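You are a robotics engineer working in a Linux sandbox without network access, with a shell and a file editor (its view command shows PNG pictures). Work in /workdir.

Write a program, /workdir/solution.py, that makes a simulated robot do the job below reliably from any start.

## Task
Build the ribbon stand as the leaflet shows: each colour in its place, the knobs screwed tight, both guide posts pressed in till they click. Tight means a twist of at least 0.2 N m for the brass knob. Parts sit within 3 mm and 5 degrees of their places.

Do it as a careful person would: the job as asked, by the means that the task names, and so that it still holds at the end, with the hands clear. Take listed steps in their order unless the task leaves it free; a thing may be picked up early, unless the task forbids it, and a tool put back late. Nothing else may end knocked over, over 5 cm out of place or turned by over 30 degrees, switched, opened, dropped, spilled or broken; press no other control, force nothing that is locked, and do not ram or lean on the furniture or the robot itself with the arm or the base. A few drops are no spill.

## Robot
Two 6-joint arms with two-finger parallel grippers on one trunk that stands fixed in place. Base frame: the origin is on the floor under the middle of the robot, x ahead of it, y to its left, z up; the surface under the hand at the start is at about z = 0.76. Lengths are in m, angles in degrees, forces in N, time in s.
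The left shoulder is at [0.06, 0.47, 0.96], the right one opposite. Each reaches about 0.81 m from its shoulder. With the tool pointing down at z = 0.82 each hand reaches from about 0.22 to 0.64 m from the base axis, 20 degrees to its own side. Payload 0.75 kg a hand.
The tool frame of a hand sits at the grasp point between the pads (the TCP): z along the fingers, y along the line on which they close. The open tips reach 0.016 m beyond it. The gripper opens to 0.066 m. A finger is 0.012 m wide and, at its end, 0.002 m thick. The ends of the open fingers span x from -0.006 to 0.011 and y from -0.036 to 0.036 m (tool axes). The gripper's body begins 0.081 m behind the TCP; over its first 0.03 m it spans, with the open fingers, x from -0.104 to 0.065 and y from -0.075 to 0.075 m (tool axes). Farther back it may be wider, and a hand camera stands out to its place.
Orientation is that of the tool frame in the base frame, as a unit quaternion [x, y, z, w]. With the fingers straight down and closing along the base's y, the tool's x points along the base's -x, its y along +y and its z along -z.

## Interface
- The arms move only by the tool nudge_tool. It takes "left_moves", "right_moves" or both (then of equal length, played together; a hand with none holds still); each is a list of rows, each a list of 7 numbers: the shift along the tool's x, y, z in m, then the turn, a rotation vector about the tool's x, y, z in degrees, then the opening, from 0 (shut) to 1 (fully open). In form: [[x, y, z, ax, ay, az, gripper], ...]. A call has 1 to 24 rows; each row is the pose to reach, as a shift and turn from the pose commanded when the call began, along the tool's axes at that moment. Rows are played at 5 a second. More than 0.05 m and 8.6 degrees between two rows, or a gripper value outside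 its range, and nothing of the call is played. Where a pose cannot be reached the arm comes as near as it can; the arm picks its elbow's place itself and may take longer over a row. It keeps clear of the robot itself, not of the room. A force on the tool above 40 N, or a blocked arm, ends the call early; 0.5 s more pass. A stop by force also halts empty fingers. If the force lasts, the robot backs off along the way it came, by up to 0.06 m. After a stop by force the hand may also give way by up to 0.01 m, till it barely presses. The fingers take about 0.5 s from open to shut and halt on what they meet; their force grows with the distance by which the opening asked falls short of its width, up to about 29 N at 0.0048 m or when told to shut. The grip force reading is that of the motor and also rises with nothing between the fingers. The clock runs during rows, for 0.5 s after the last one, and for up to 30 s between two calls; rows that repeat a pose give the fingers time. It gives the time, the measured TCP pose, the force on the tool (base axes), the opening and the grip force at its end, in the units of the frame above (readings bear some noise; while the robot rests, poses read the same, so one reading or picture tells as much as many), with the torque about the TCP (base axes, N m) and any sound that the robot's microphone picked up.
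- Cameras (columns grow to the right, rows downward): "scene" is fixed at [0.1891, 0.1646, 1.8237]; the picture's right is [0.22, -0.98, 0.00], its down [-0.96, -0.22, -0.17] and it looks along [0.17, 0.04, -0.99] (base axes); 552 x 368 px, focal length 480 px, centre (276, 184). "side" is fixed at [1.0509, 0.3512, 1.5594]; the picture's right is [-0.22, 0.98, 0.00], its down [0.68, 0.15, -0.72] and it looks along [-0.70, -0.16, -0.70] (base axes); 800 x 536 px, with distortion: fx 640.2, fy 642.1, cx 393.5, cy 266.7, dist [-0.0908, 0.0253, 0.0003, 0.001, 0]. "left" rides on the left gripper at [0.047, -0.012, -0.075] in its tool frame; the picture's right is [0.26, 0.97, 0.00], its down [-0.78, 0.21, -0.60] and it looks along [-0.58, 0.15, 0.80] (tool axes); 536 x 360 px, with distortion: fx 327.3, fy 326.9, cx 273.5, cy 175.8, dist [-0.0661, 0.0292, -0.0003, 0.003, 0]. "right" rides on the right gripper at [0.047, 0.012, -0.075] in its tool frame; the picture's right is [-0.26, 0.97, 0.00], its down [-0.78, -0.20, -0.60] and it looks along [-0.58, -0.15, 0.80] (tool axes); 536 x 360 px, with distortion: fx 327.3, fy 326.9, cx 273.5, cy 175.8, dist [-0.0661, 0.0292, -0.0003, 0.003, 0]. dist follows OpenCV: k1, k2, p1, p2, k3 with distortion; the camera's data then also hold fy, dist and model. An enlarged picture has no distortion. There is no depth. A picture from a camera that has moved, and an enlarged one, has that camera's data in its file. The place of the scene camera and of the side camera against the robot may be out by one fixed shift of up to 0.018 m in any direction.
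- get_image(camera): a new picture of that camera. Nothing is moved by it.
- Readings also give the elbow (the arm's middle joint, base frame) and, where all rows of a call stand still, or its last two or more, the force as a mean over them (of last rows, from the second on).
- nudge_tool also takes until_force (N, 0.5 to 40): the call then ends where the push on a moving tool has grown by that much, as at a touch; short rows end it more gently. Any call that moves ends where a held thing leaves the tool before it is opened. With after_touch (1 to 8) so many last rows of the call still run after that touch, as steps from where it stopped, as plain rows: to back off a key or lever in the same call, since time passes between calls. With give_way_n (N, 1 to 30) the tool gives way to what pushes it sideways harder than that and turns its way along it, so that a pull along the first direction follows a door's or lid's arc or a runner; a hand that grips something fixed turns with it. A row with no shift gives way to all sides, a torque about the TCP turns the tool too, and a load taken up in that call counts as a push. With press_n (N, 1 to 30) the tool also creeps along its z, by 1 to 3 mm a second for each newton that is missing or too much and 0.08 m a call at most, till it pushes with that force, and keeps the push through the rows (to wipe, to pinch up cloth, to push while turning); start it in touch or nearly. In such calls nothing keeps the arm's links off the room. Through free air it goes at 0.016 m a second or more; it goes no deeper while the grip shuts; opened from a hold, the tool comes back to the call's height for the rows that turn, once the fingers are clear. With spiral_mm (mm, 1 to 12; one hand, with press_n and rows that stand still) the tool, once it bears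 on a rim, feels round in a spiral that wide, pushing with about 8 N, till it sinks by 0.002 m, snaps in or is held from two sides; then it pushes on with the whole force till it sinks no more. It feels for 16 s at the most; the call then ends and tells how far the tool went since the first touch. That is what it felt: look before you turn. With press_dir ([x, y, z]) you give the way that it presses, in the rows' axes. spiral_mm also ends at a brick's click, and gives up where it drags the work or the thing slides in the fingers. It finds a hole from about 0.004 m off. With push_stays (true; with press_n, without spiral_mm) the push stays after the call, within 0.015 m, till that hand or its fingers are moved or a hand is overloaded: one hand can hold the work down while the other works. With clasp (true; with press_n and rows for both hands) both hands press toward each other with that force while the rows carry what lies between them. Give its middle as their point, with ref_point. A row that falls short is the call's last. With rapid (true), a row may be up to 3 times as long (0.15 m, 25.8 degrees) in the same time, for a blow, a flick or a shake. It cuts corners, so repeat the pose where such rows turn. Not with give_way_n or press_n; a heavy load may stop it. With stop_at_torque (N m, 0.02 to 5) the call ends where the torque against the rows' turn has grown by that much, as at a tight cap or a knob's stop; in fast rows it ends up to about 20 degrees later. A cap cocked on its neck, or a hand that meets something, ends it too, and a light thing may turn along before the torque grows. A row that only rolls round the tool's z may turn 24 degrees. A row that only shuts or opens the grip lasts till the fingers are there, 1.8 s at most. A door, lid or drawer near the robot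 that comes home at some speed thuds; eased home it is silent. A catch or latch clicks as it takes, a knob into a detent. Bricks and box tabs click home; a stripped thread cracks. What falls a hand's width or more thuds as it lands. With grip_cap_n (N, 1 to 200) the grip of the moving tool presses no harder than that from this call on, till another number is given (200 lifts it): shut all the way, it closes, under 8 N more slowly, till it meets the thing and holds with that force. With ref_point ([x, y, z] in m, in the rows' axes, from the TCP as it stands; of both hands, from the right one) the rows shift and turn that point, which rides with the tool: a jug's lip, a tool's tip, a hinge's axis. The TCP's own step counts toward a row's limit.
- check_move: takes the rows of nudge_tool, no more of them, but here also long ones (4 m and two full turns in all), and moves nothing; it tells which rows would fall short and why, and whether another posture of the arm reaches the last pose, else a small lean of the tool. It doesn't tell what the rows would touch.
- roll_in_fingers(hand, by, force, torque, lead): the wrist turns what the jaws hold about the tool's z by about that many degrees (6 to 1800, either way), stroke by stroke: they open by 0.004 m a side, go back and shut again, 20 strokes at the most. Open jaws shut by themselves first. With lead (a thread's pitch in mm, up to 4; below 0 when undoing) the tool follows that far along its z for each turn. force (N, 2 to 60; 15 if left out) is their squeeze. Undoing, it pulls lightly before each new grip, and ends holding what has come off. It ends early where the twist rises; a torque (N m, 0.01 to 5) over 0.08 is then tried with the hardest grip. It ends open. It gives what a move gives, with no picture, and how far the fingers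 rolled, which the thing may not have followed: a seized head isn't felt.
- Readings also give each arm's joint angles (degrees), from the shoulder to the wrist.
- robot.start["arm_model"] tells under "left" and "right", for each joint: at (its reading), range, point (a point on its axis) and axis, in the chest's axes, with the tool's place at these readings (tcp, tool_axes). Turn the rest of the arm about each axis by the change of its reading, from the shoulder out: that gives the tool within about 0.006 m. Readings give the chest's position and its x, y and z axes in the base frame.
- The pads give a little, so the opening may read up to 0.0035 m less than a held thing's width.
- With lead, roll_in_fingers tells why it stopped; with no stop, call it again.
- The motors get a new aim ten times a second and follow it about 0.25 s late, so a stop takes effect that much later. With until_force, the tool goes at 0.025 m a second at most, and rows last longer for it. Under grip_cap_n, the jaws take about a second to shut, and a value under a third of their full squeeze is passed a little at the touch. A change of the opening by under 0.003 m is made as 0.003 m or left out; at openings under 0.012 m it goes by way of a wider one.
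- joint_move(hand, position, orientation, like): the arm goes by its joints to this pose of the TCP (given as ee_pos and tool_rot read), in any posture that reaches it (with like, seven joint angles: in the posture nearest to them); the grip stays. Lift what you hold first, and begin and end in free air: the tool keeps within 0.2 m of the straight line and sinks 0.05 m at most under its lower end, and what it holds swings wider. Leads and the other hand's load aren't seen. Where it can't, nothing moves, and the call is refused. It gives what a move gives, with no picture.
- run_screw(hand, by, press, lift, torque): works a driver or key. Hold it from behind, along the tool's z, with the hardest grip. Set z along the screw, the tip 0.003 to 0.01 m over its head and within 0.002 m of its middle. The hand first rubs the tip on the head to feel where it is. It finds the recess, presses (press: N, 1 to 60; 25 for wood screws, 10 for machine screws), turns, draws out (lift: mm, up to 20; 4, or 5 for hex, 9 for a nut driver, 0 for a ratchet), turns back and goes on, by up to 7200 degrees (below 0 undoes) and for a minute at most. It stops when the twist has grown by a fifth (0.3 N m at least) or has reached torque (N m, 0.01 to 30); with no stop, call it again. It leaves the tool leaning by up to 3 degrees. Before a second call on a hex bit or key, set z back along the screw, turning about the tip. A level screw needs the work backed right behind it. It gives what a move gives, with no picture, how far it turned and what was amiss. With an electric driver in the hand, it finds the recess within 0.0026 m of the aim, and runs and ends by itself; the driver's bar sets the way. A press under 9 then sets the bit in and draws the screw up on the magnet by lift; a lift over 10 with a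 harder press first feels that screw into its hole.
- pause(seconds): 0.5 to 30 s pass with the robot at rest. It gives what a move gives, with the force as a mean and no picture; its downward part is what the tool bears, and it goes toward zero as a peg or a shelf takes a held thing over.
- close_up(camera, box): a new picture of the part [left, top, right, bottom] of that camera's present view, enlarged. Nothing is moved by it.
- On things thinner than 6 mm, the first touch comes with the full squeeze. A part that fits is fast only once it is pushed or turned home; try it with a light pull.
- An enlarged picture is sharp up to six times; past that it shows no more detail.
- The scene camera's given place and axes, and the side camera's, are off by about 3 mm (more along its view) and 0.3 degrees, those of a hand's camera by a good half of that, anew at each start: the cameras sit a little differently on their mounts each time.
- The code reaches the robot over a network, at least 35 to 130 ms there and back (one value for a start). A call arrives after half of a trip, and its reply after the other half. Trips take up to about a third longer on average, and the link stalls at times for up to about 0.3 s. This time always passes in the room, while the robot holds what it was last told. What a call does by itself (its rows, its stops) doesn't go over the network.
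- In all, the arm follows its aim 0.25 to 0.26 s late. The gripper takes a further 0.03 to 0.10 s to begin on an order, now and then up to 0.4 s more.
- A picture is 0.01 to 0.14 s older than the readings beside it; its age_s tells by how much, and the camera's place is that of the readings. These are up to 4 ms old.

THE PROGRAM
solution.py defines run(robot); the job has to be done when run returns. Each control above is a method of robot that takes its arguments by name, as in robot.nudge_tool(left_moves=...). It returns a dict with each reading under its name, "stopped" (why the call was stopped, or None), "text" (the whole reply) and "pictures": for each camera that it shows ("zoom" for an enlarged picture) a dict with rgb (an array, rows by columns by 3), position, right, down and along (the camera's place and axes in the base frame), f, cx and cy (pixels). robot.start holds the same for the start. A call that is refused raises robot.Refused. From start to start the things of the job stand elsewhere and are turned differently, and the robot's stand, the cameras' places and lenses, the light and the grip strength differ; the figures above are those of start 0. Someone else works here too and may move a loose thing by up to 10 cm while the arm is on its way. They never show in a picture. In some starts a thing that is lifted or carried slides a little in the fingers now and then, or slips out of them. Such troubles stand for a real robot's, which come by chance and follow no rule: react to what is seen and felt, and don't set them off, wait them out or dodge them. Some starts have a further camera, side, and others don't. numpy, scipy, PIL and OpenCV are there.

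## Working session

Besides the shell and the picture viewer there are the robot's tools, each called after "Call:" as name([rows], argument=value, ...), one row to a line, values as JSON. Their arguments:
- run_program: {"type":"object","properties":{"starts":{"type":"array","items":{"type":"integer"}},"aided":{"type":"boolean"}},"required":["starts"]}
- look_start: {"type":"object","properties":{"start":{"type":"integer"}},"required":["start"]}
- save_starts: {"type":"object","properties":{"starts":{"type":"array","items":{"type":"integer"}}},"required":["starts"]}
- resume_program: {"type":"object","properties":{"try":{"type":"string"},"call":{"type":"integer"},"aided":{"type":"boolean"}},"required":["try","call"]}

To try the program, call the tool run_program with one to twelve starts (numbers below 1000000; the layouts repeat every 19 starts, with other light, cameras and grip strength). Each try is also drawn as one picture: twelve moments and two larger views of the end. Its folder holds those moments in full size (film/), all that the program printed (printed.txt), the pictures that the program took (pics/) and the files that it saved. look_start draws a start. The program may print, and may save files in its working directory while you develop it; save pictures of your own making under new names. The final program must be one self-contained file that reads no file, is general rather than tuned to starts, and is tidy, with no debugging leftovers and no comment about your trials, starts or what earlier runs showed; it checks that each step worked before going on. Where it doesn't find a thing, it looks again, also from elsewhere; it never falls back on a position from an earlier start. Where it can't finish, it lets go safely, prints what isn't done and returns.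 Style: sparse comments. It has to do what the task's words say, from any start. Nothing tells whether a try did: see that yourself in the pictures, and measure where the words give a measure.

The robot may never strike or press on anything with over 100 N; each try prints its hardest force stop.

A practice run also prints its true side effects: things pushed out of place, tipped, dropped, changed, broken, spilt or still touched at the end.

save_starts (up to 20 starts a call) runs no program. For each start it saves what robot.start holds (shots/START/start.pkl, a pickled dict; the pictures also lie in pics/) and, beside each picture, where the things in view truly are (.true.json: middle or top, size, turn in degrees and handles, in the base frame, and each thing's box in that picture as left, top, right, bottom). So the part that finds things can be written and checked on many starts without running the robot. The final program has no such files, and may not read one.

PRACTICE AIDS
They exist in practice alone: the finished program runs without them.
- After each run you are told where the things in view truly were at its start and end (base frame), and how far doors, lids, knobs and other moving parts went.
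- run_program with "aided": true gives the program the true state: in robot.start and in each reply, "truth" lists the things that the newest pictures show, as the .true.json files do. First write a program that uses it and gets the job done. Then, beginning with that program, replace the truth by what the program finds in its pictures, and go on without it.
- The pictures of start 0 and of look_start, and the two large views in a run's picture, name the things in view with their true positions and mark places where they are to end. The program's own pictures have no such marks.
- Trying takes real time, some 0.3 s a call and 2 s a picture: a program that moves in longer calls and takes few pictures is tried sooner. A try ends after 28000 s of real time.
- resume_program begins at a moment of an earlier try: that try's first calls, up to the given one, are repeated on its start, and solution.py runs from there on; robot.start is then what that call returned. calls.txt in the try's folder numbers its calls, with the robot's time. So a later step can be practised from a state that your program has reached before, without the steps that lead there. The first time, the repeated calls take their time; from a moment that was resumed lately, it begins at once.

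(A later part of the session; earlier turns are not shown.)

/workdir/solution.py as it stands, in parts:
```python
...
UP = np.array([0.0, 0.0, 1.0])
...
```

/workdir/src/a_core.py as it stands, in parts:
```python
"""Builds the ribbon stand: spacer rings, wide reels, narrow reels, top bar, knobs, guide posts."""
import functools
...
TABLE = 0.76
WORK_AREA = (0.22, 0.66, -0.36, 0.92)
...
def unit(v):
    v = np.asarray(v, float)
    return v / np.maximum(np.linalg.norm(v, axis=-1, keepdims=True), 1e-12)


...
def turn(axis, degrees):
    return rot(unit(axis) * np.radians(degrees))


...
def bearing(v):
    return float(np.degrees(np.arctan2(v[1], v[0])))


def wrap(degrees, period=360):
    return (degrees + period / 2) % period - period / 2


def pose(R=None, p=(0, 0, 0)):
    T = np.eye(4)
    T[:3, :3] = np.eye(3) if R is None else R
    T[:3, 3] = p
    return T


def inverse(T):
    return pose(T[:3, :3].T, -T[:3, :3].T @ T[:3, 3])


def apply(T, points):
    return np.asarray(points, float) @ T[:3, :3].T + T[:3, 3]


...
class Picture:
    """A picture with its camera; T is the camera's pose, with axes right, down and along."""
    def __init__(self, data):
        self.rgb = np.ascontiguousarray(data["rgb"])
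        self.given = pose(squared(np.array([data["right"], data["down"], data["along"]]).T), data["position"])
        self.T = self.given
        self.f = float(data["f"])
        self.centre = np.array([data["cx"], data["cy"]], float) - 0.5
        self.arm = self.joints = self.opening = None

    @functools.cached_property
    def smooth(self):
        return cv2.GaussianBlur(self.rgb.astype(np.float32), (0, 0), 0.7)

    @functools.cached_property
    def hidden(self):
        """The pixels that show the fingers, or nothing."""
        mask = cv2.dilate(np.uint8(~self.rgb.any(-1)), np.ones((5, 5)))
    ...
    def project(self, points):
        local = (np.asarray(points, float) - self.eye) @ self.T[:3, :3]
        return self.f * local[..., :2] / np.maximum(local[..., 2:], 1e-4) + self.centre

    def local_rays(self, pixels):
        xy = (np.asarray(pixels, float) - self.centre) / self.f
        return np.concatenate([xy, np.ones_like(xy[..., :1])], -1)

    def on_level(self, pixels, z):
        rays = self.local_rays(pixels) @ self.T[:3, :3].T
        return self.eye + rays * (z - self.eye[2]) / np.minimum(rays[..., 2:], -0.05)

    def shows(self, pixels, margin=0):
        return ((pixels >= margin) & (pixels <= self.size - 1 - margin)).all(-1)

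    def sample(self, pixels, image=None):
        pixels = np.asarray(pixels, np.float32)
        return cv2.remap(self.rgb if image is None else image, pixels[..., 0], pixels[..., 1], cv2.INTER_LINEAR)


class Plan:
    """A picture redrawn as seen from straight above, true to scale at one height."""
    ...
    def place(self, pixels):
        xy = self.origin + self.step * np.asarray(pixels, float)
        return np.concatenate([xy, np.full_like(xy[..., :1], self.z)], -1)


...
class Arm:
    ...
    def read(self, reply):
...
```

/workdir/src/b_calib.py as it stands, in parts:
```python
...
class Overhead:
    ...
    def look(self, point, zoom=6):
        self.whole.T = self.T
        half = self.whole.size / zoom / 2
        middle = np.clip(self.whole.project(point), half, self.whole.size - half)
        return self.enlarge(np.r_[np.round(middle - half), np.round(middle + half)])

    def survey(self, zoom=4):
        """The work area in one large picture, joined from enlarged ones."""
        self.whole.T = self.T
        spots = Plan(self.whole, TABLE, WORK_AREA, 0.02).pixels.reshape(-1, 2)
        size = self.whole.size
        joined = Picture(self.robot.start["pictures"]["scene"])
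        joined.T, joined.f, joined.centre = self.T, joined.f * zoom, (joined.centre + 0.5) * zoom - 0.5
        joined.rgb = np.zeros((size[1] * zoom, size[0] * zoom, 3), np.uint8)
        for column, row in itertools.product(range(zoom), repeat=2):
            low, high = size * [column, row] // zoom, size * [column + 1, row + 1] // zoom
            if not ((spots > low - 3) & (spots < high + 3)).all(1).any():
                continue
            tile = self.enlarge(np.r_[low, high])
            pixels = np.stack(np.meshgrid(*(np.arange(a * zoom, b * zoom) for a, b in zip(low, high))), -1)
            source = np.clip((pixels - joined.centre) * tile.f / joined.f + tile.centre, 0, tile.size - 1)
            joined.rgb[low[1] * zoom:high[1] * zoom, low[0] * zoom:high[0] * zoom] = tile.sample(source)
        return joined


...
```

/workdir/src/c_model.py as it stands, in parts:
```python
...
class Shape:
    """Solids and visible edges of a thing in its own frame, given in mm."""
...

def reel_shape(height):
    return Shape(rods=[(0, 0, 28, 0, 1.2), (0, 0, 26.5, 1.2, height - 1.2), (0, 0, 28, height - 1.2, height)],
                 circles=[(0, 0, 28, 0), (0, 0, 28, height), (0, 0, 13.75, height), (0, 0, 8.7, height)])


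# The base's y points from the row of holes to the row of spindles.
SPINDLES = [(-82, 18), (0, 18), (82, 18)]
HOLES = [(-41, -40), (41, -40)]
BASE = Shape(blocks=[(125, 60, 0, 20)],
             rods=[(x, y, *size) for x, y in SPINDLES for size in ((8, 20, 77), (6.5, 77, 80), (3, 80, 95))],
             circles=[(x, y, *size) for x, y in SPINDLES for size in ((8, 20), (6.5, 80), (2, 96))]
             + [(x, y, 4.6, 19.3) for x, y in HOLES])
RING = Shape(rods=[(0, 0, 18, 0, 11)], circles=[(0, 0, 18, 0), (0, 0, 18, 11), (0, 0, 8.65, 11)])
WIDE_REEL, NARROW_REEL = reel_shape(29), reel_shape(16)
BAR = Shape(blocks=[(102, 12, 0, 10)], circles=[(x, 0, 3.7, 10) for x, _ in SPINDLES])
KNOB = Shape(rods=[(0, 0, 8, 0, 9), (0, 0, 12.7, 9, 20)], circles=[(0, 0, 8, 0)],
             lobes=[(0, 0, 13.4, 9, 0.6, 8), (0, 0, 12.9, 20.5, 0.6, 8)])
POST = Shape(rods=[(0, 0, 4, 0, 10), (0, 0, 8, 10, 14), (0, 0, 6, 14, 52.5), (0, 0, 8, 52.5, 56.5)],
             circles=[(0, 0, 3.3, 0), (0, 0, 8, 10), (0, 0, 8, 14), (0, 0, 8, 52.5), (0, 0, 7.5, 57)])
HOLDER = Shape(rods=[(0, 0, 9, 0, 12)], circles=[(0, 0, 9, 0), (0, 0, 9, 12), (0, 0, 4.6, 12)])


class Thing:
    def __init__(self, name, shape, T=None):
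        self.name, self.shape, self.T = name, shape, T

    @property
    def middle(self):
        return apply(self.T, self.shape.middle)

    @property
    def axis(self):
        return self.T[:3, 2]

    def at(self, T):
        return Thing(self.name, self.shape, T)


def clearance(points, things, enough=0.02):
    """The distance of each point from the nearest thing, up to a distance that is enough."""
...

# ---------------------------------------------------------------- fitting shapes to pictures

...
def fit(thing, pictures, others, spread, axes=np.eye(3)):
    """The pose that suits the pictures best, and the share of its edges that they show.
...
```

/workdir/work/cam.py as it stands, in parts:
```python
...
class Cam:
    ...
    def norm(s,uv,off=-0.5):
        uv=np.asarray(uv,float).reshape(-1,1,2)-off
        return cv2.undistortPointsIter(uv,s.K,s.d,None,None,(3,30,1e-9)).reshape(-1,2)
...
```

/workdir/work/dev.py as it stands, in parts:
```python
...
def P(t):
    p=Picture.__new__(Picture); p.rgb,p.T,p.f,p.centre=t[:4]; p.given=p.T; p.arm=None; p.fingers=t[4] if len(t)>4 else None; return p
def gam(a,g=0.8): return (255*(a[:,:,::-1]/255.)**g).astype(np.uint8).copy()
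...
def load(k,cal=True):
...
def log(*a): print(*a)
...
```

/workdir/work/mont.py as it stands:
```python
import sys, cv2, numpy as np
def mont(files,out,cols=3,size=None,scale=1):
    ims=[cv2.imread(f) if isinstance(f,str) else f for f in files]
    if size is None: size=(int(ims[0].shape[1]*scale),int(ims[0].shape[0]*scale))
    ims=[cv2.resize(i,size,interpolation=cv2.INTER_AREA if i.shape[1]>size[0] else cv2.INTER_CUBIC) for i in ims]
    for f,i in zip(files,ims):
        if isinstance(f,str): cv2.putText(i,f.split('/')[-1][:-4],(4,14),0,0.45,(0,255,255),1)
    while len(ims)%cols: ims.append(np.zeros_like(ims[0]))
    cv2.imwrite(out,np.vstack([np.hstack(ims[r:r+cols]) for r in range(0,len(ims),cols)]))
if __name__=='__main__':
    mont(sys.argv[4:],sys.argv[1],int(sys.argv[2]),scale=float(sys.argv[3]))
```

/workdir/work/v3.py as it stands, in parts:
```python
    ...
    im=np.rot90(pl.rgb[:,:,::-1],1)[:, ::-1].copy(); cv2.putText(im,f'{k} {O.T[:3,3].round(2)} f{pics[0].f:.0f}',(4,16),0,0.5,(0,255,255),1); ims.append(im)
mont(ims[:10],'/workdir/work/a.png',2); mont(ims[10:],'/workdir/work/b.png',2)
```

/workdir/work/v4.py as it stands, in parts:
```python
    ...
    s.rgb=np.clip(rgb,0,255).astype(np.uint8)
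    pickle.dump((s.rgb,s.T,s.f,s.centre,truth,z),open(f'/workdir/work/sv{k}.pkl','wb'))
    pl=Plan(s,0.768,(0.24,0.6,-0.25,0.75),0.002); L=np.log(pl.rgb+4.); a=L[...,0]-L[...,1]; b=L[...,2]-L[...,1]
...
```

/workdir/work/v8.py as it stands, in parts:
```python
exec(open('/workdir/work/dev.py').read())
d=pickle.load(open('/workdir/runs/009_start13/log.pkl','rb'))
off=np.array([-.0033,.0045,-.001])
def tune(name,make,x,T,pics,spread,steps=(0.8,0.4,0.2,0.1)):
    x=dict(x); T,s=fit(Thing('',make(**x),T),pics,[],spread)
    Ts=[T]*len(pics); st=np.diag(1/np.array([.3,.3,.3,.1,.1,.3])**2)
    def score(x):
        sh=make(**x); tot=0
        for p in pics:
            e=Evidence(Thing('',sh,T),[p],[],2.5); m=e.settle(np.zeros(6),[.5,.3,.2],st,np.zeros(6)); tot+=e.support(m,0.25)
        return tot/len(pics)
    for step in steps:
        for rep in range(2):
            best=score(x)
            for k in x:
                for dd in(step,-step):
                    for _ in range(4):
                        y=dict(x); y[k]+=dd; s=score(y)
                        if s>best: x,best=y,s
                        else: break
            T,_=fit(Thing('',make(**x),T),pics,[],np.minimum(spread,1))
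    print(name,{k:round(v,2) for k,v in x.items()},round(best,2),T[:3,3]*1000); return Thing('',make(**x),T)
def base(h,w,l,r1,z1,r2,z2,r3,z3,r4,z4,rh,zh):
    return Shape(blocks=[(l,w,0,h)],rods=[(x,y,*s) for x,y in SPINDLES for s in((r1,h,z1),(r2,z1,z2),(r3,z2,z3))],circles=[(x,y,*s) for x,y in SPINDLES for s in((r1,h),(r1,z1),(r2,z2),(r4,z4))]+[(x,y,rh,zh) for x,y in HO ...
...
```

View /workdir/work/b.png

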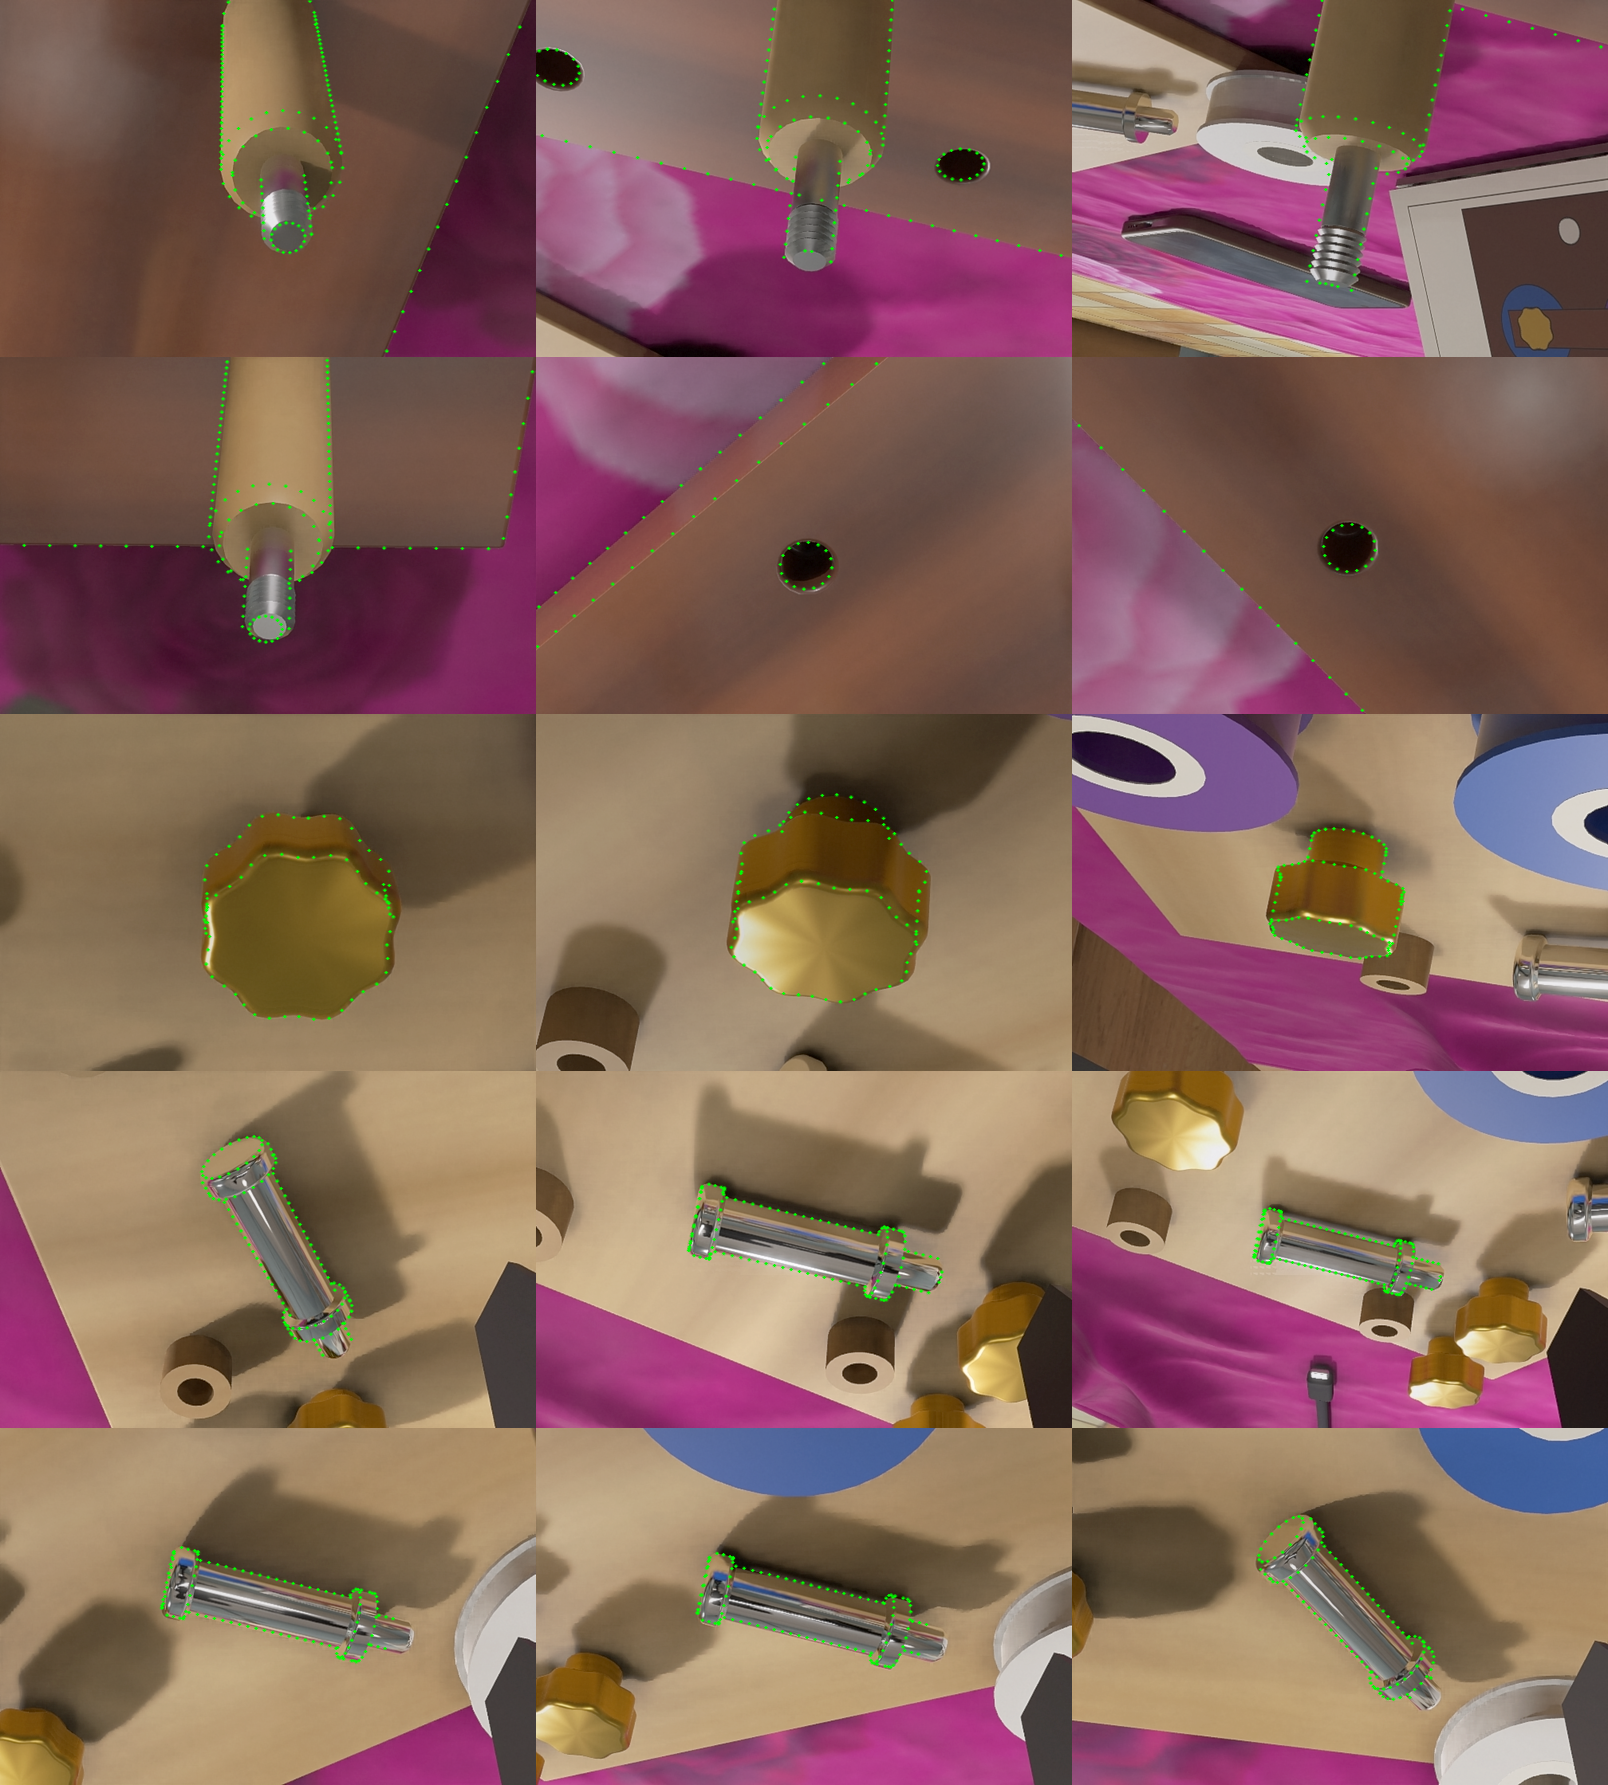

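```bash
cd /workdir; cat > /tmp/x.py <<'EOF'
s=open('/workdir/src/c_model.py').read()
a=s.index('def reel_shape'); b=s.index('class Thing')
s=s[:a]+'''def reel_shape(height):
    return Shape(rods=[(0, 0, 28, 0, 1.5), (0, 0, 26.3, 1.5, height - 1.5), (0, 0, 28, height - 1.5, height)],
                 circles=[(0, 0, 28, 0), (0, 0, 28, height), (0, 0, 13.7, height), (0, 0, 8.65, height)])


# The base's y points from the row of holes to the row of spindles.
SPINDLES = [(-82, 18), (0, 18), (82, 18)]
HOLES = [(-41, -40), (41, -40)]
BASE = Shape(blocks=[(125, 60, 0, 22)],
             rods=[(x, y, *size) for x, y in SPINDLES for size in ((8, 22, 78.6), (6.5, 78.6, 80.6), (2.9, 80.6, 96.3))],
             circles=[(x, y, *size) for x, y in SPINDLES for size in ((8, 22), (6.5, 80.6), (2, 97.3))]
             + [(x, y, 4.7, 21.8) for x, y in HOLES])
RING = Shape(rods=[(0, 0, 18, 0, 11)], circles=[(0, 0, 18, 0), (0, 0, 18, 11), (0, 0, 8.7, 11)])
WIDE_REEL, NARROW_REEL = reel_shape(29), reel_shape(16)
BAR = Shape(blocks=[(102, 12, 0, 10)], circles=[(x, 0, 3.7, 10) for x, _ in SPINDLES])
KNOB = Shape(rods=[(0, 0, 8, 0, 9.3), (0, 0, 13.5, 9.3, 20.3)], circles=[(0, 0, 8, 0)],
             lobes=[(0, 0, 13.5, 9.2, 0.6, 8), (0, 0, 12.8, 20.9, 0.6, 8)])
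POST = Shape(rods=[(0, 0, 4, 0.5, 11), (0, 0, 8, 11, 15), (0, 0, 6, 15, 52), (0, 0, 7.9, 52, 56.1)],
             circles=[(0, 0, 3.1, 0), (0, 0, 8, 11), (0, 0, 8, 15), (0, 0, 7.9, 52), (0, 0, 7.1, 56.8)])
HOLDER = Shape(rods=[(0, 0, 9, 0, 12)], circles=[(0, 0, 9, 0), (0, 0, 9, 12), (0, 0, 4.6, 12)])


'''+s[b:]
open('/workdir/src/c_model.py','w').write(s)
EOF
python3 /tmp/x.py
cat > work/v9.py <<'EOF'
exec(open('/workdir/work/dev.py').read())
src=open('/workdir/work/v8.py').read(); exec(src[src.index('def tune'):src.index('def base')])
arms,O,pics,truth,z=load(10)
px=lambda u,v:np.array([0.72-v*.0014,0.88-u*.0014,z])
T=pose(turn(UP,98),px(277,248))
th=tune('left',lambda a,b,h:Shape(blocks=[(a,b,0,h)]),dict(a=140,b=95,h=8),T,pics,[4,4,1,.1,.1,1])
th2=tune('right',lambda a,b,h:Shape(blocks=[(a,b,0,h)]),dict(a=115,b=100,h=8),pose(None,px(678,233)),pics,[4,4,1,.1,.1,1])
for u,v in((729,199),(730,264)):
    h=tune('holder',lambda r,h,ri:Shape(rods=[(0,0,r,0,h)],circles=[(0,0,r,0),(0,0,r,h),(0,0,ri,h)]),dict(r=9,h=12,ri=4.6),pose(None,px(u,v)+[0,0,.008]),pics,[3,3,1,.1,.1,0],(.4,.2)); print((inverse(th2.T)@h.T)[:3,3]*1000)
# leaflet
sv=pics[0]
cv2.imwrite('/workdir/work/a.png',np.hstack([cv2.resize(gam(pickle.load(open(glob.glob('/workdir/runs/011_start200/data.pkl')[0],'rb'))['start']['pictures'][c]['rgb']),(800,536)) for c in('scene','side')]))
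print(pickle.load(open(glob.glob('/workdir/runs/011_start200/data.pkl')[0],'rb'))['start']['pictures']['side']['position'])
EOF
python3 work/v9.py
```

```text
left {'a': 139.7, 'b': 94.7, 'h': 8.5} 0.31 [374.12 495.39 758.7 ]
right {'a': 115.2, 'b': 100.1, 'h': 7.8} 0.39 [397.27 -71.01 759.33]
holder {'r': 9.0, 'h': 10.4, 'ri': 3.4} 0.23 [ 441.92 -141.61  768.2 ]
[ 45.27 -70.18   9.07]
holder {'r': 9, 'h': 11.0, 'ri': 3.4} 0.16 [ 351.68 -140.84  767.93]
[-44.98 -70.21   8.71]
[-0.01  1.34  1.56]
```

View /workdir/work/a.png

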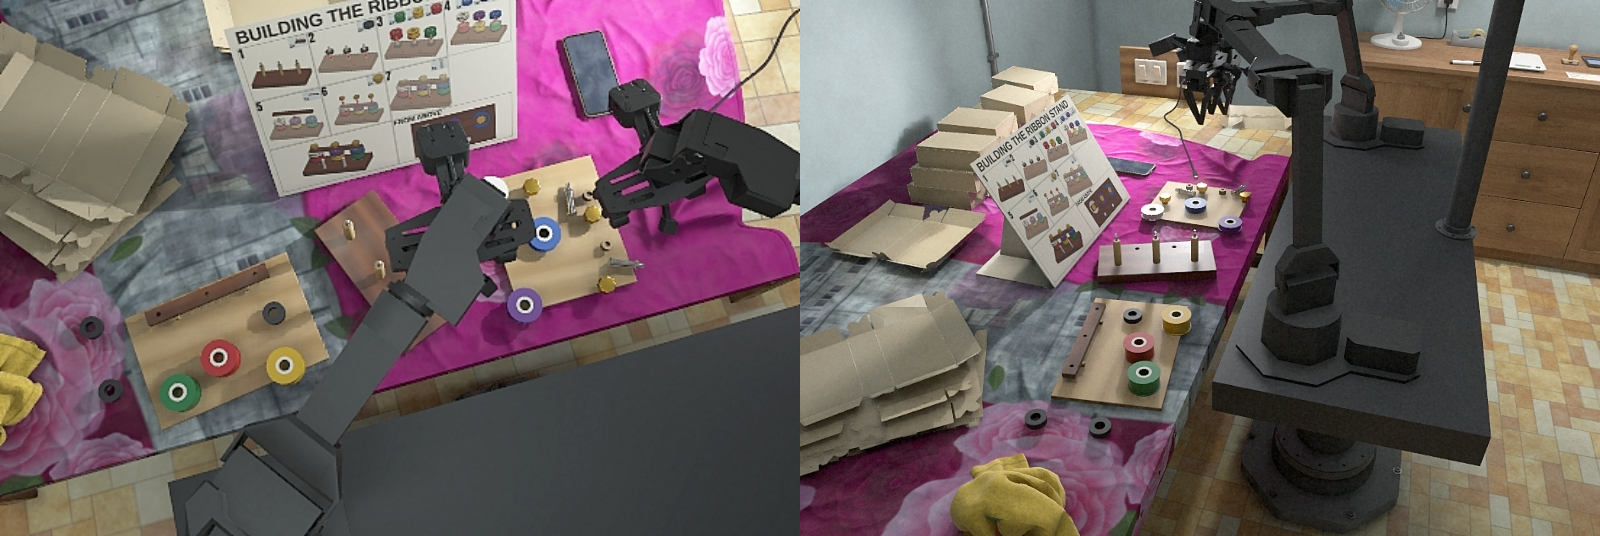

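```bash
cd /workdir; cat > work/v10.py <<'EOF'
exec(open('/workdir/work/dev.py').read())
st=pickle.load(open(glob.glob('/workdir/runs/011_start200/data.pkl')[0],'rb'))['start']['pictures']
A,B=Picture(st['scene']),Picture(st['side'])
def tri(a,b):
    a=np.array(a)*552/800; b=np.array(b)-[800,0.]
    K=np.array([[st['side']['f'],0,st['side']['cx']],[0,st['side']['fy'],st['side']['cy']],[0,0,1]])
    n=cv2.undistortPoints(b.reshape(1,1,2),K,np.array(st['side']['dist'])).ravel()
    ra=A.T[:3,:3]@A.local_rays(a); rb=B.T[:3,:3]@np.r_[n,1]
    t=np.linalg.lstsq(np.c_[ra,-rb],B.eye-A.eye,rcond=None)[0]; return (A.eye+ra*t[0])*1000,(B.eye+rb*t[1])*1000
print(tri((170,481),(1213,383)),tri((225,30),(972,166)),tri((275,197),(1058,292)),tri((517,141),(1129,199)),sep='\n')
print(A.on_level(np.array([799,305])*552/800,0.84))
EOF
python3 work/v10.py
```

```text
(array([172.69, 602.26, 832.16]), array([175.75, 602.77, 832.44]))
(array([ 735.77,  357.03, 1025.42]), array([ 732.13,  355.78, 1022.68]))
(array([583.53, 367.1 , 764.99]), array([574.02, 364.74, 760.89]))
(array([576.38, -64.21, 757.06]), array([583.13, -62.61, 759.28]))
[ 0.17 -0.37  0.84]
```

```bash
cd /workdir; cat > /tmp/x.py <<'EOF'
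s=open('/workdir/src/c_model.py').read()
a=s.index('HOLDER ='); b=s.index('class Thing')
s=s[:a]+'''LONG_BOARD = Shape(blocks=[(140, 95, 0, 8)])
HOLDERS = [(-45, -70), (45, -70)]
SHORT_BOARD = Shape(blocks=[(115, 100, 0, 8)], rods=[(x, y, 9, 8, 20) for x, y in HOLDERS],
                    circles=[(x, y, radius, 20) for x, y in HOLDERS for radius in (9, 4.6)])
LEAFLET = Shape(blocks=[(5, 220, 0, 310)])
PLATFORM = Shape(blocks=[(180, 610, 780, 835)], rods=[(60, y, 85, 835, 1000) for y in (-470, 470)])


'''+s[b:]
open('/workdir/src/c_model.py','w').write(s)
s=open('/workdir/src/a_core.py').read()
s=s.replace('''        self.arm = self.joints = self.opening = None
''','''        self.arm = self.joints = self.opening = None

    def gain_against(self, other):
        """The factors that give this picture the exposure and colour cast of another one."""
        pixels = np.stack(np.meshgrid(*(np.linspace(3, n - 4, 60) for n in self.size)), -1)
        there = other.project(self.on_level(pixels, TABLE))
        both = other.shows(there) & (self.sample(pixels, self.hidden) == 0) & (other.sample(there, other.hidden) == 0)
        return np.median(((other.sample(there) + 1.0) / (self.sample(pixels) + 1.0))[both], 0) if both.any() else 1
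''')
open('/workdir/src/a_core.py','w').write(s)
s=open('/workdir/src/b_calib.py').read()
s=s.replace('''        self.whole.T = self.T
        spots = Plan''','''        self.whole = Picture(self.robot.get_image(camera="scene")["pictures"]["scene"])
        self.whole.T = self.T
        spots = Plan''').replace('''            joined.rgb[low[1] * zoom:high[1] * zoom, low[0] * zoom:high[0] * zoom] = tile.sample(source)''','''            joined.rgb[low[1] * zoom:high[1] * zoom, low[0] * zoom:high[0] * zoom] = np.clip(
                tile.sample(source) * tile.gain_against(self.whole), 1, 255)''')
open('/workdir/src/b_calib.py','w').write(s)
EOF
python3 /tmp/x.py
cat > src/d_find.py <<'EOF'


# ---------------------------------------------------------------- finding things

# Log colour against that of the boards: red over green, blue over green, brightness; and how far each may stray.
MATERIALS = {
    "wood": ((0, 0, -0.1), (0.12, 0.16, 0.45)),
    "dark wood": ((0.15, 0.17, -0.55), (0.17, 0.14, 0.5)),
    "black": ((-0.17, 0.35, -1.05), (0.16, 0.16, 0.55)),
    "steel": ((-0.2, 0.36, 0), (0.14, 0.17, 0.85)),
    "paper": ((-0.15, 0.29, 0.3), (0.09, 0.11, 0.5)),
    "brass": ((0.1, -0.7, -0.1), (0.25, 0.38, 0.8)),
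    "red": ((0.9, 0.36, -0.95), (0.35, 0.2, 0.6)),
    "yellow": ((0.05, -0.75, 0.05), (0.2, 0.35, 0.55)),
    "green": ((-0.9, -0.12, -0.35), (0.4, 0.25, 0.6)),
    "white": ((-0.18, 0.33, 0.6), (0.12, 0.14, 0.35)),
    "purple": ((0.18, 0.95, -0.55), (0.18, 0.28, 0.6)),
    "blue": ((-0.55, 0.88, -0.2), (0.28, 0.28, 0.6)),
}
UPRIGHT, LYING, UPSIDE_DOWN = (turn([0, 1, 0], degrees) for degrees in (0, 90, 180))


def log_colour(rgb):
    red, green, blue = np.moveaxis(np.log(rgb + np.float32(4)), -1, 0)
    return np.stack([red - green, blue - green, green], -1)


def board_colour(picture):
    colours = log_colour(Plan(picture, TABLE, (0.3, 0.55, -0.25, 0.75), 0.003).rgb).reshape(-1, 3)
    middle = np.array([0.2, -0.38, 4.8])
    for width in ((0.25, 0.25, 1), (0.15, 0.15, 0.6), (0.1, 0.1, 0.5)):
        middle = np.median(colours[(np.abs(colours - middle) < width).all(1)], 0)
    return middle


def floor_under(point, things, table):
    levels = np.arange(table + 0.025, table, -0.0005)
    inside = clearance(np.c_[np.tile(point[:2], (len(levels), 1)), levels], things) < 0
    return levels[inside.argmax()] if inside.any() else table


def resting(shape, R, point):
    """The pose of a shape with its middle above a point and its lowest part at that point's height."""
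    depth = np.abs(R[2]) @ (shape.high - shape.low) / 2
    return pose(R, point + UP * depth - R @ shape.middle)


class Finder:
    """Looks in one picture for patches with the colour and the outline of a thing."""
    STEP = 0.0015

    def __init__(self, picture, reference, table, level=0.015):
        self.picture, self.table = picture, table
        self.plan = Plan(picture, table + level, np.array(WORK_AREA) + [-0.02, 0.14, 0, 0], self.STEP)
        self.free = self.plan.valid & (picture.sample(self.plan.pixels, picture.hidden) == 0)
        self.free &= (self.plan.points - picture.eye) @ picture.T[:3, 2] > 0.05
        self.colour = log_colour(self.plan.rgb * np.float32(picture.gain_against(reference))) - board_colour(reference)

    def layer(self, material):
        middle, width = MATERIALS[material]
        return np.float32(self.free / (1 + (((self.colour - middle) / width) ** 2).sum(-1) ** 3))

    def explain(self, thing):
        """Takes the pixels that show a known thing out of the search."""
        corners = apply(thing.T, list(itertools.product(*zip(thing.shape.low, thing.shape.high))))
        spots = self.picture.on_level(self.picture.project(corners), self.plan.z)
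        near = ((self.plan.points > spots.min(0) - 0.003) & (self.plan.points < spots.max(0) + 0.003)).all(-1)
        rays = unit(self.picture.eye - self.plan.points[near])
        heights = np.linspace(corners[:, 2].min(), corners[:, 2].max(), 12) - self.plan.z
        sight = self.plan.points[near][:, None] + rays[:, None] * (heights / rays[:, 2:])[..., None]
        self.free[near] &= clearance(sight, [thing]).min(1) > 0.002

    def patches(self, material, outline, turns, count, coarse=1):
        """The best places and turns for an outline, given as a function from points to distances."""
        step = self.STEP * coarse
        layer = cv2.blur(self.layer(material), (coarse, coarse))[::coarse, ::coarse]
        distance = outline(step)
        best, best_turn = np.full(layer.shape, -1.0), np.zeros(layer.shape)
        for degrees in turns:
            matrix = cv2.getRotationMatrix2D([len(distance) // 2] * 2, -float(degrees), 1)
            turned = cv2.warpAffine(distance, matrix, distance.shape, borderValue=1)
            inside, around = turned < -0.001, (turned > 0.002) & (turned < 0.008 + step)
            score = cv2.filter2D(layer, -1, np.float32(inside / inside.sum() - 0.8 * around / around.sum()),
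                                 borderType=cv2.BORDER_CONSTANT)
            best, best_turn = np.maximum(best, score), np.where(score > best, degrees, best_turn)
        for _ in range(count):
            row, column = np.unravel_index(best.argmax(), best.shape)
            yield best[row, column], self.plan.place(np.array([column, row]) * coarse), best_turn[row, column]
            cv2.circle(best, (int(column), int(row)), int(0.017 * coarse / step), -1, -1)

    def find(self, name, attitudes, known, count):
        """Things of a kind, the most likely first."""
        shape, material = KINDS[name]
        large, found = shape.radius > 0.08, []
        for R in attitudes:
            def outline(step):
                span = np.arange(-int(shape.radius / step) - 8, int(shape.radius / step) + 9) * step
                heights = np.linspace(-0.9, 0.9, 5) * (np.abs(R[2]) @ (shape.high - shape.low)) / 2
                points = np.stack(np.meshgrid(span, span, heights), -1) @ R + shape.middle
                return np.float32(shape.distance(points).min(2))

            turns = range(0, 180, 4) if large else range(0, 180, 10) if R is LYING else [0]
            for score, spot, degrees in self.patches(material, outline, turns, count + 1, 2 if large else 1):
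                if score < 0.2:
                    break
                floor = floor_under(spot, [] if shape is BASE else known, self.table) + 0.008 * (shape is BAR)
                height = shape.blocks[0, 3] if large else np.abs(R[2]) @ (shape.high - shape.low) / 2
                spot = self.picture.on_level(self.picture.project(spot), floor + height) - UP * height
                spread = [3, 3, 1, 0.1, 0.1, 1.5] if large else [3, 3, 2.5, 9, 9, 15 if shape is KNOB else 4]
                trials = [fit(Thing(name, shape, resting(shape, turn(UP, degrees + flip) @ R, spot)),
                              [self.picture], known, spread) for flip in (0, 180)[:1 + (len(turns) > 1)]]
                T, support = max(trials, key=lambda trial: trial[1])
                found.append((score + support, Thing(name, shape, T), score, support, [t[1] for t in trials]))
        return sorted(found, key=lambda item: -item[0])


KINDS = {"long board": (LONG_BOARD, "wood"), "short board": (SHORT_BOARD, "wood"),
         "base": (BASE, "dark wood"), "top bar": (BAR, "dark wood"),
         **{colour + " reel": (WIDE_REEL, colour) for colour in ("red", "yellow", "green")},
         **{colour + " reel": (NARROW_REEL, colour) for colour in ("white", "purple", "blue")},
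         "spacer ring": (RING, "black"), "knob": (KNOB, "brass"), "guide post": (POST, "steel")}
EOF
cat > work/v11.py <<'EOF'
exec(open('/workdir/work/dev.py').read())
ims=[]
for k in map(int,sys.argv[1:]):
    d=pickle.load(open(f'/workdir/work/sv{k}.pkl','rb')); s=P(d[:4]); truth,z=d[4:]
    t0=time.time(); F=Finder(s,s,z); known=[]; line=f'{k}: '
    for name in KINDS:
        n={'spacer ring':3,'knob':3,'guide post':2}.get(name,1)
        f=F.find(name,[UPRIGHT,LYING] if 'post' in name else [UPRIGHT],known,n)
        tr=[t for t in truth if name.split()[0] in t['name'] or name.split()[-1] in t['name'] and 'reel' not in name]
        line+=name.split()[0][:4]
        for i,(_,th,sc,su,al) in enumerate(f[:n+1]):
            e=min([np.linalg.norm(th.middle-t['centre']) for t in tr],default=0)*1000
            flag='!' if (i<n and e>10) else ''
            if 'post' in name or 'base' in name:
                t=min(tr,key=lambda t:np.linalg.norm(th.middle-t['centre']))
                if i<n and t['tilt']>30 and abs(wrap(bearing(th.axis)-t['yaw']))>10 or 'base' in name and i<n and abs(wrap(bearing(th.T[:3,0])-t['yaw']))>5: flag+='FLIP'
                flag+=f'/{min(al)*100:.0f}'
            line+=f' {"(" if i>=n else ""}{sc*100:.0f},{su*100:.0f}{flag}'
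        line+=' |'
        for _,th,*_ in f[:n]:
            known.append(th)
            if 'board' not in name: F.explain(th)
    print(line,round(time.time()-t0,1),flush=True)
EOF
export OMP_NUM_THREADS=1 OPENBLAS_NUM_THREADS=1; (python3 work/v11.py 0 2 4 6 8 10 12 14 16 18 > work/c0.txt 2>&1 & python3 work/v11.py 1 3 5 7 9 11 13 15 17 > work/c1.txt 2>&1; wait); cat work/c0.txt work/c1.txt
```

```text
0: long 66,72 (52,34 |shor 66,69 (54,31 |base 87,78/35 (67,25/22 |top 73,83 (60,50 |red 65,90 (22,23 |yell 65,20! (65,19 |gree 55,82 (38,27 |whit 87,71 (60,18 |purp 68,94 (21,22 |blue 69,91 (21,15 |spac 72,92 73,86 64,84 (53,22 |knob 93,76 93,76 89,49 (72,26 |guid 78,62/41 71,36!FLIP/28 (76,30/26 | 5.2
2: long 61,70 (53,39 |shor 64,70 (54,36 |base 76,80/37 (60,29/27 |top 49,85 (45,55 |red 64,87 (27,30 |yell 58,71! (67,25 |gree 57,87 (38,31 |whit 87,68 (35,16 |purp 44,88 |blue 69,95 (21,17 |spac 74,87 71,82 68,85 (48,24 |knob 95,77 92,79 92,70 (73,26 |guid 75,67/46 61,39!FLIP/39 (67,33/32 | 5.7
4: long 69,67 (60,36 |shor 59,59 (56,33 |base 86,73/38 (65,29/28 |top 62,79 (54,52 |red 65,79 (23,32 |yell 61,81 (65,26 |gree 52,77 (45,26 |whit 88,65 (49,10 |purp 66,87 (22,14 |blue 68,88 (21,18 |spac 75,79 75,79 75,78 (47,23 |knob 90,80 92,75 96,71 (59,33 |guid 83,8!FLIP/6 84,7!FLIP/7 (81,9/8 | 5.3
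6: long 68,72 (60,39 |shor 55,61 (56,38 |base 77,70/31 (58,23/22 |top 69,81 (58,53 |red 66,86 (23,21 |yell 66,86 (62,21 |gree 63,80 (32,25 |whit 81,68 (41,10 |purp 67,82 (21,20 |blue 68,80! (24,16 |spac 72,85 73,81 44,23! (41,21 |knob 90,73 64,76 78,60 (61,28 |guid 70,39!FLIP/33 68,29!FLIP/29 (69,26/26 | 5.1
8: long 71,71 (59,39 |shor 69,67 (64,28 |base 86,82/43 (68,31/30 |top 80,88 (66,54 |red 64,86 (25,25 |yell 66,84 (63,26 |gree 57,82 (36,24 |whit 87,73 (55,18 |purp 69,92 (21,21 |blue 69,94 (21,19 |spac 73,89 72,88 74,86 (52,20 |knob 90,79 94,69 90,73 (61,22 |guid 71,67/40 74,37!FLIP/31 (73,28/28 | 5.1
10: long 63,80 (52,44 |shor 58,62 (52,41 |base 87,78/39 (68,28/28 |top 64,75 (52,47 |red 64,88 (26,18 |yell 65,83 (68,26 |gree 61,85 (31,25 |whit 85,72 (52,16 |purp 68,89 (22,13 |blue 69,94 (21,14 |spac 75,84 74,84 73,82 (46,11 |knob 94,79 93,62 90,62 (60,23 |guid 80,21!FLIP/17 79,18!FLIP/14 (78,15/12 | 4.8
12: long 73,61 (56,34 |shor 66,70 (57,26 |base 28,81/52 |top 79,78 (71,46 |red 65,83 (23,31 |yell 62,86 (76,31 |gree 56,84 (38,29 |whit 87,62! (54,13 |purp 68,94 (20,19 |blue 69,94 (22,19 |spac 71,89 59,83! 60,80! (72,16 |knob 93,76 92,74 92,63 (59,31 |guid 75,40!FLIP/35 65,33!/33 (71,22/17 | 4.5
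14: long 70,59 (63,37 |shor 64,62 (62,29 |base 82,74/37 (62,29/26 |top 60,78 (49,50 |red 36,81! (21,33 |yell 62,73 (65,26 |gree 51,84 (44,28 |whit 87,64 (42,12 |purp 66,86 (22,14 |blue 69,90 (21,18 |spac 73,84 75,81 75,79 (48,25 |knob 96,78 94,79 93,62 (57,30 |guid 70,61/54 70,32!FLIP/25 (64,35/35 | 5.0
16: long 70,75 (60,42 |shor 57,67 (53,36 |base 88,69/30 (67,25/22 |top 72,83 (61,54 |red 66,86 (24,19 |yell 67,80 (74,25 |gree 61,85 (33,20 |whit 87,65 (52,16 |purp 68,86 (20,14 |blue 68,87 (20,24 |spac 74,85 73,79 52,53 (49,20 |knob 89,79 87,72 79,79 (67,34 |guid 71,27!FLIP/25 73,24!FLIP/19 (62,33/33 | 5.0
18: long 67,60 (54,29 |shor 63,57 (57,27 |base 50,73/39 (42,23/20 |top 59,65 (62,44 |red 63,71 (27,28 |yell 60,74 (57,24 |gree 54,71! (42,30 |whit 83,46 (60,18 |purp 65,76 (21,19 |blue 68,78 (24,19 |spac 75,83 72,75 63,73 (79,22 |knob 91,74 89,52 91,49 (56,29 |guid 72,25!FLIP/25 73,22!FLIP/20 (68,21/18 | 5.2
1: long 72,68 (62,38 |shor 64,60 (57,20 |base 82,70/39 (61,25/24 |top 69,86 (57,53 |red 64,88 (27,27 |yell 59,82 (64,26 |gree 56,84 (44,27 |whit 87,71 (50,14 |purp 68,90 (22,16 |blue 68,90 (21,21 |spac 74,84 74,50 50,23! (51,15 |knob 93,81 93,80 93,69 (62,36 |guid 65,72!FLIP/72 71,59/43 (69,36/33 | 5.5
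3: long 65,66 (53,34 |shor 52,61 (54,27 |base 81,79/38 (67,25/24 |top 79,55 (68,30 |red 62,78 (28,20 |yell 64,74 (74,27 |gree 56,78 (36,22 |whit 87,60 (44,23 |purp 66,82 (20,12 |blue 68,83 (20,20 |spac 72,81 76,70 56,18! (53,20 |knob 94,76 94,67 96,59 (56,33 |guid 70,32!FLIP/32 71,26!FLIP/26 (69,26/26 | 5.4
5: long 67,61 (58,31 |shor 59,26 (52,28 |base 85,74/38 (65,27/26 |top 60,79 (53,31 |red 64,88 (28,17 |yell 66,82 (80,25 |gree 53,85 (41,32 |whit 86,64 (62,16 |purp 67,87 (22,13 |blue 69,92! (21,15 |spac 76,77 75,75 56,18! (51,7 |knob 92,73! 95,65! 86,67! (67,27 |guid 96,45!/45 65,38!/38 (66,36/34 | 5.4
7: long 76,74 (64,39 |shor 64,59 (57,34 |base 87,63/31 (69,23/21 |top 80,79! (67,52 |red 65,79 (22,19 |yell 63,83 (63,18 |gree 58,75! (37,23 |whit 87,61 (35,54 |purp 68,87 (27,16 |blue 68,82 (20,18 |spac 74,79! 74,75! 63,77 (53,16 |knob 91,76 92,71 93,52 (63,36 |guid 69,27!FLIP/25 68,25!FLIP/22 (62,27/27 | 5.3
9: long 71,69 (61,36 |shor 57,57 (57,34 |base 85,68/30 (65,21/20 |top 77,76 (63,52 |red 60,77! (30,33 |yell 58,73! (64,20 |gree 60,81 (31,24 |whit 87,59 (59,11 |purp 66,71 (22,16 |blue 68,86 (21,15 |spac 77,79! 74,77! 74,75 (51,18 |knob 93,74 90,74 91,63 (66,12 |guid 73,69FLIP/50 70,31!FLIP/24 (71,25/23 | 5.3
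11: long 71,78 (59,39 |shor 66,58 (59,43 |base 87,64/37 (66,26/19 |top 81,77 (68,51 |red 64,79 (25,16 |yell 61,76 (63,18 |gree 65,72 (27,25 |whit 88,54 (34,12 |purp 66,77 (21,14 |blue 67,75 (21,15 |spac 73,76 74,73 69,74 (49,17 |knob 94,76 94,72 91,56 (60,26 |guid 83,15!FLIP/11 77,16!FLIP/12 (81,12/11 | 5.0
13: long 72,69 (61,38 |shor 65,67 (60,27 |base 77,79/43 (68,28/28 |top 88,75 (72,48 |red 61,77 (29,24 |yell 62,79 (62,24 |gree 52,67! (44,28 |whit 87,59 (55,10 |purp 68,90 (20,17 |blue 68,82 (21,15 |spac 74,83 75,77 56,22! (59,14 |knob 94,76 94,71 87,66 (71,29 |guid 75,49/41 72,29!FLIP/27 (72,25/24 | 4.9
15: long 58,69 (50,34 |shor 56,68 (56,33 |base 75,76/32 (62,22/22 |top 53,83 (46,54 |red 63,87! (31,29 |yell 60,86 (75,23 |gree 53,89 (45,27 |whit 84,58! (55,0 |purp 59,87 (20,14 |blue 68,92 (22,13 |spac 74,85 76,79! 47,19! (45,12 |knob 93,80 95,71 94,72 (63,18 |guid 82,28!FLIP/21 70,36!FLIP/35 (76,25/24 | 5.2
17: long 71,56 (60,27 |shor 64,64 (58,27 |base 44,76/43 (36,27/24 |top 83,57 (69,32 |red 64,75 (25,23 |yell 63,78 (61,26 |gree 55,75 (41,29 |whit 87,58 (41,8 |purp 66,90 (20,19 |blue 68,89 (21,18 |spac 73,81 60,78 59,51! (67,14 |knob 94,72 89,68 92,60 (63,32 |guid 73,57!FLIP/43 75,37!FLIP/33 (70,29/27 | 5.4
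```

```bash
cd /workdir; cat > work/v12.py <<'EOF'
exec(open('/workdir/work/dev.py').read())
ims=[];ims2=[]
for k in (1,3,5,6,13,15,16,17):
    d=pickle.load(open(f'/workdir/work/sv{k}.pkl','rb')); s=P(d[:4]); truth,z=d[4:]
    F=Finder(s,s,z)
    for t in truth:
        for key,mat in(('ring','black'),('post','steel')):
            if key in t['name'] and (key=='post' and k<14 or key=='ring' and (t['tilt']>2 or t['centre'][2]<.77)):
                c=np.array(t['centre']); px=(c[:2]-F.plan.origin)/F.STEP; x,y=px.astype(int); h=30
                L=F.layer(mat)[y-h:y+h,x-h:x+h]; im=gam(Plan(s,z+.015,(c[0]-.045,c[0]+.045,c[1]-.045,c[1]+.045),.0006).rgb)[:150,:150]
                ims.append(np.hstack([im,cv2.resize(cv2.cvtColor((L*255).astype(np.uint8),cv2.COLOR_GRAY2BGR),(150,150),interpolation=0)])); cv2.putText(ims[-1],str(k),(2,12),0,.45,(0,255,255))
mont(ims,'/workdir/work/a.png',5)
EOF
python3 work/v12.py
```

```text
(no output)
```

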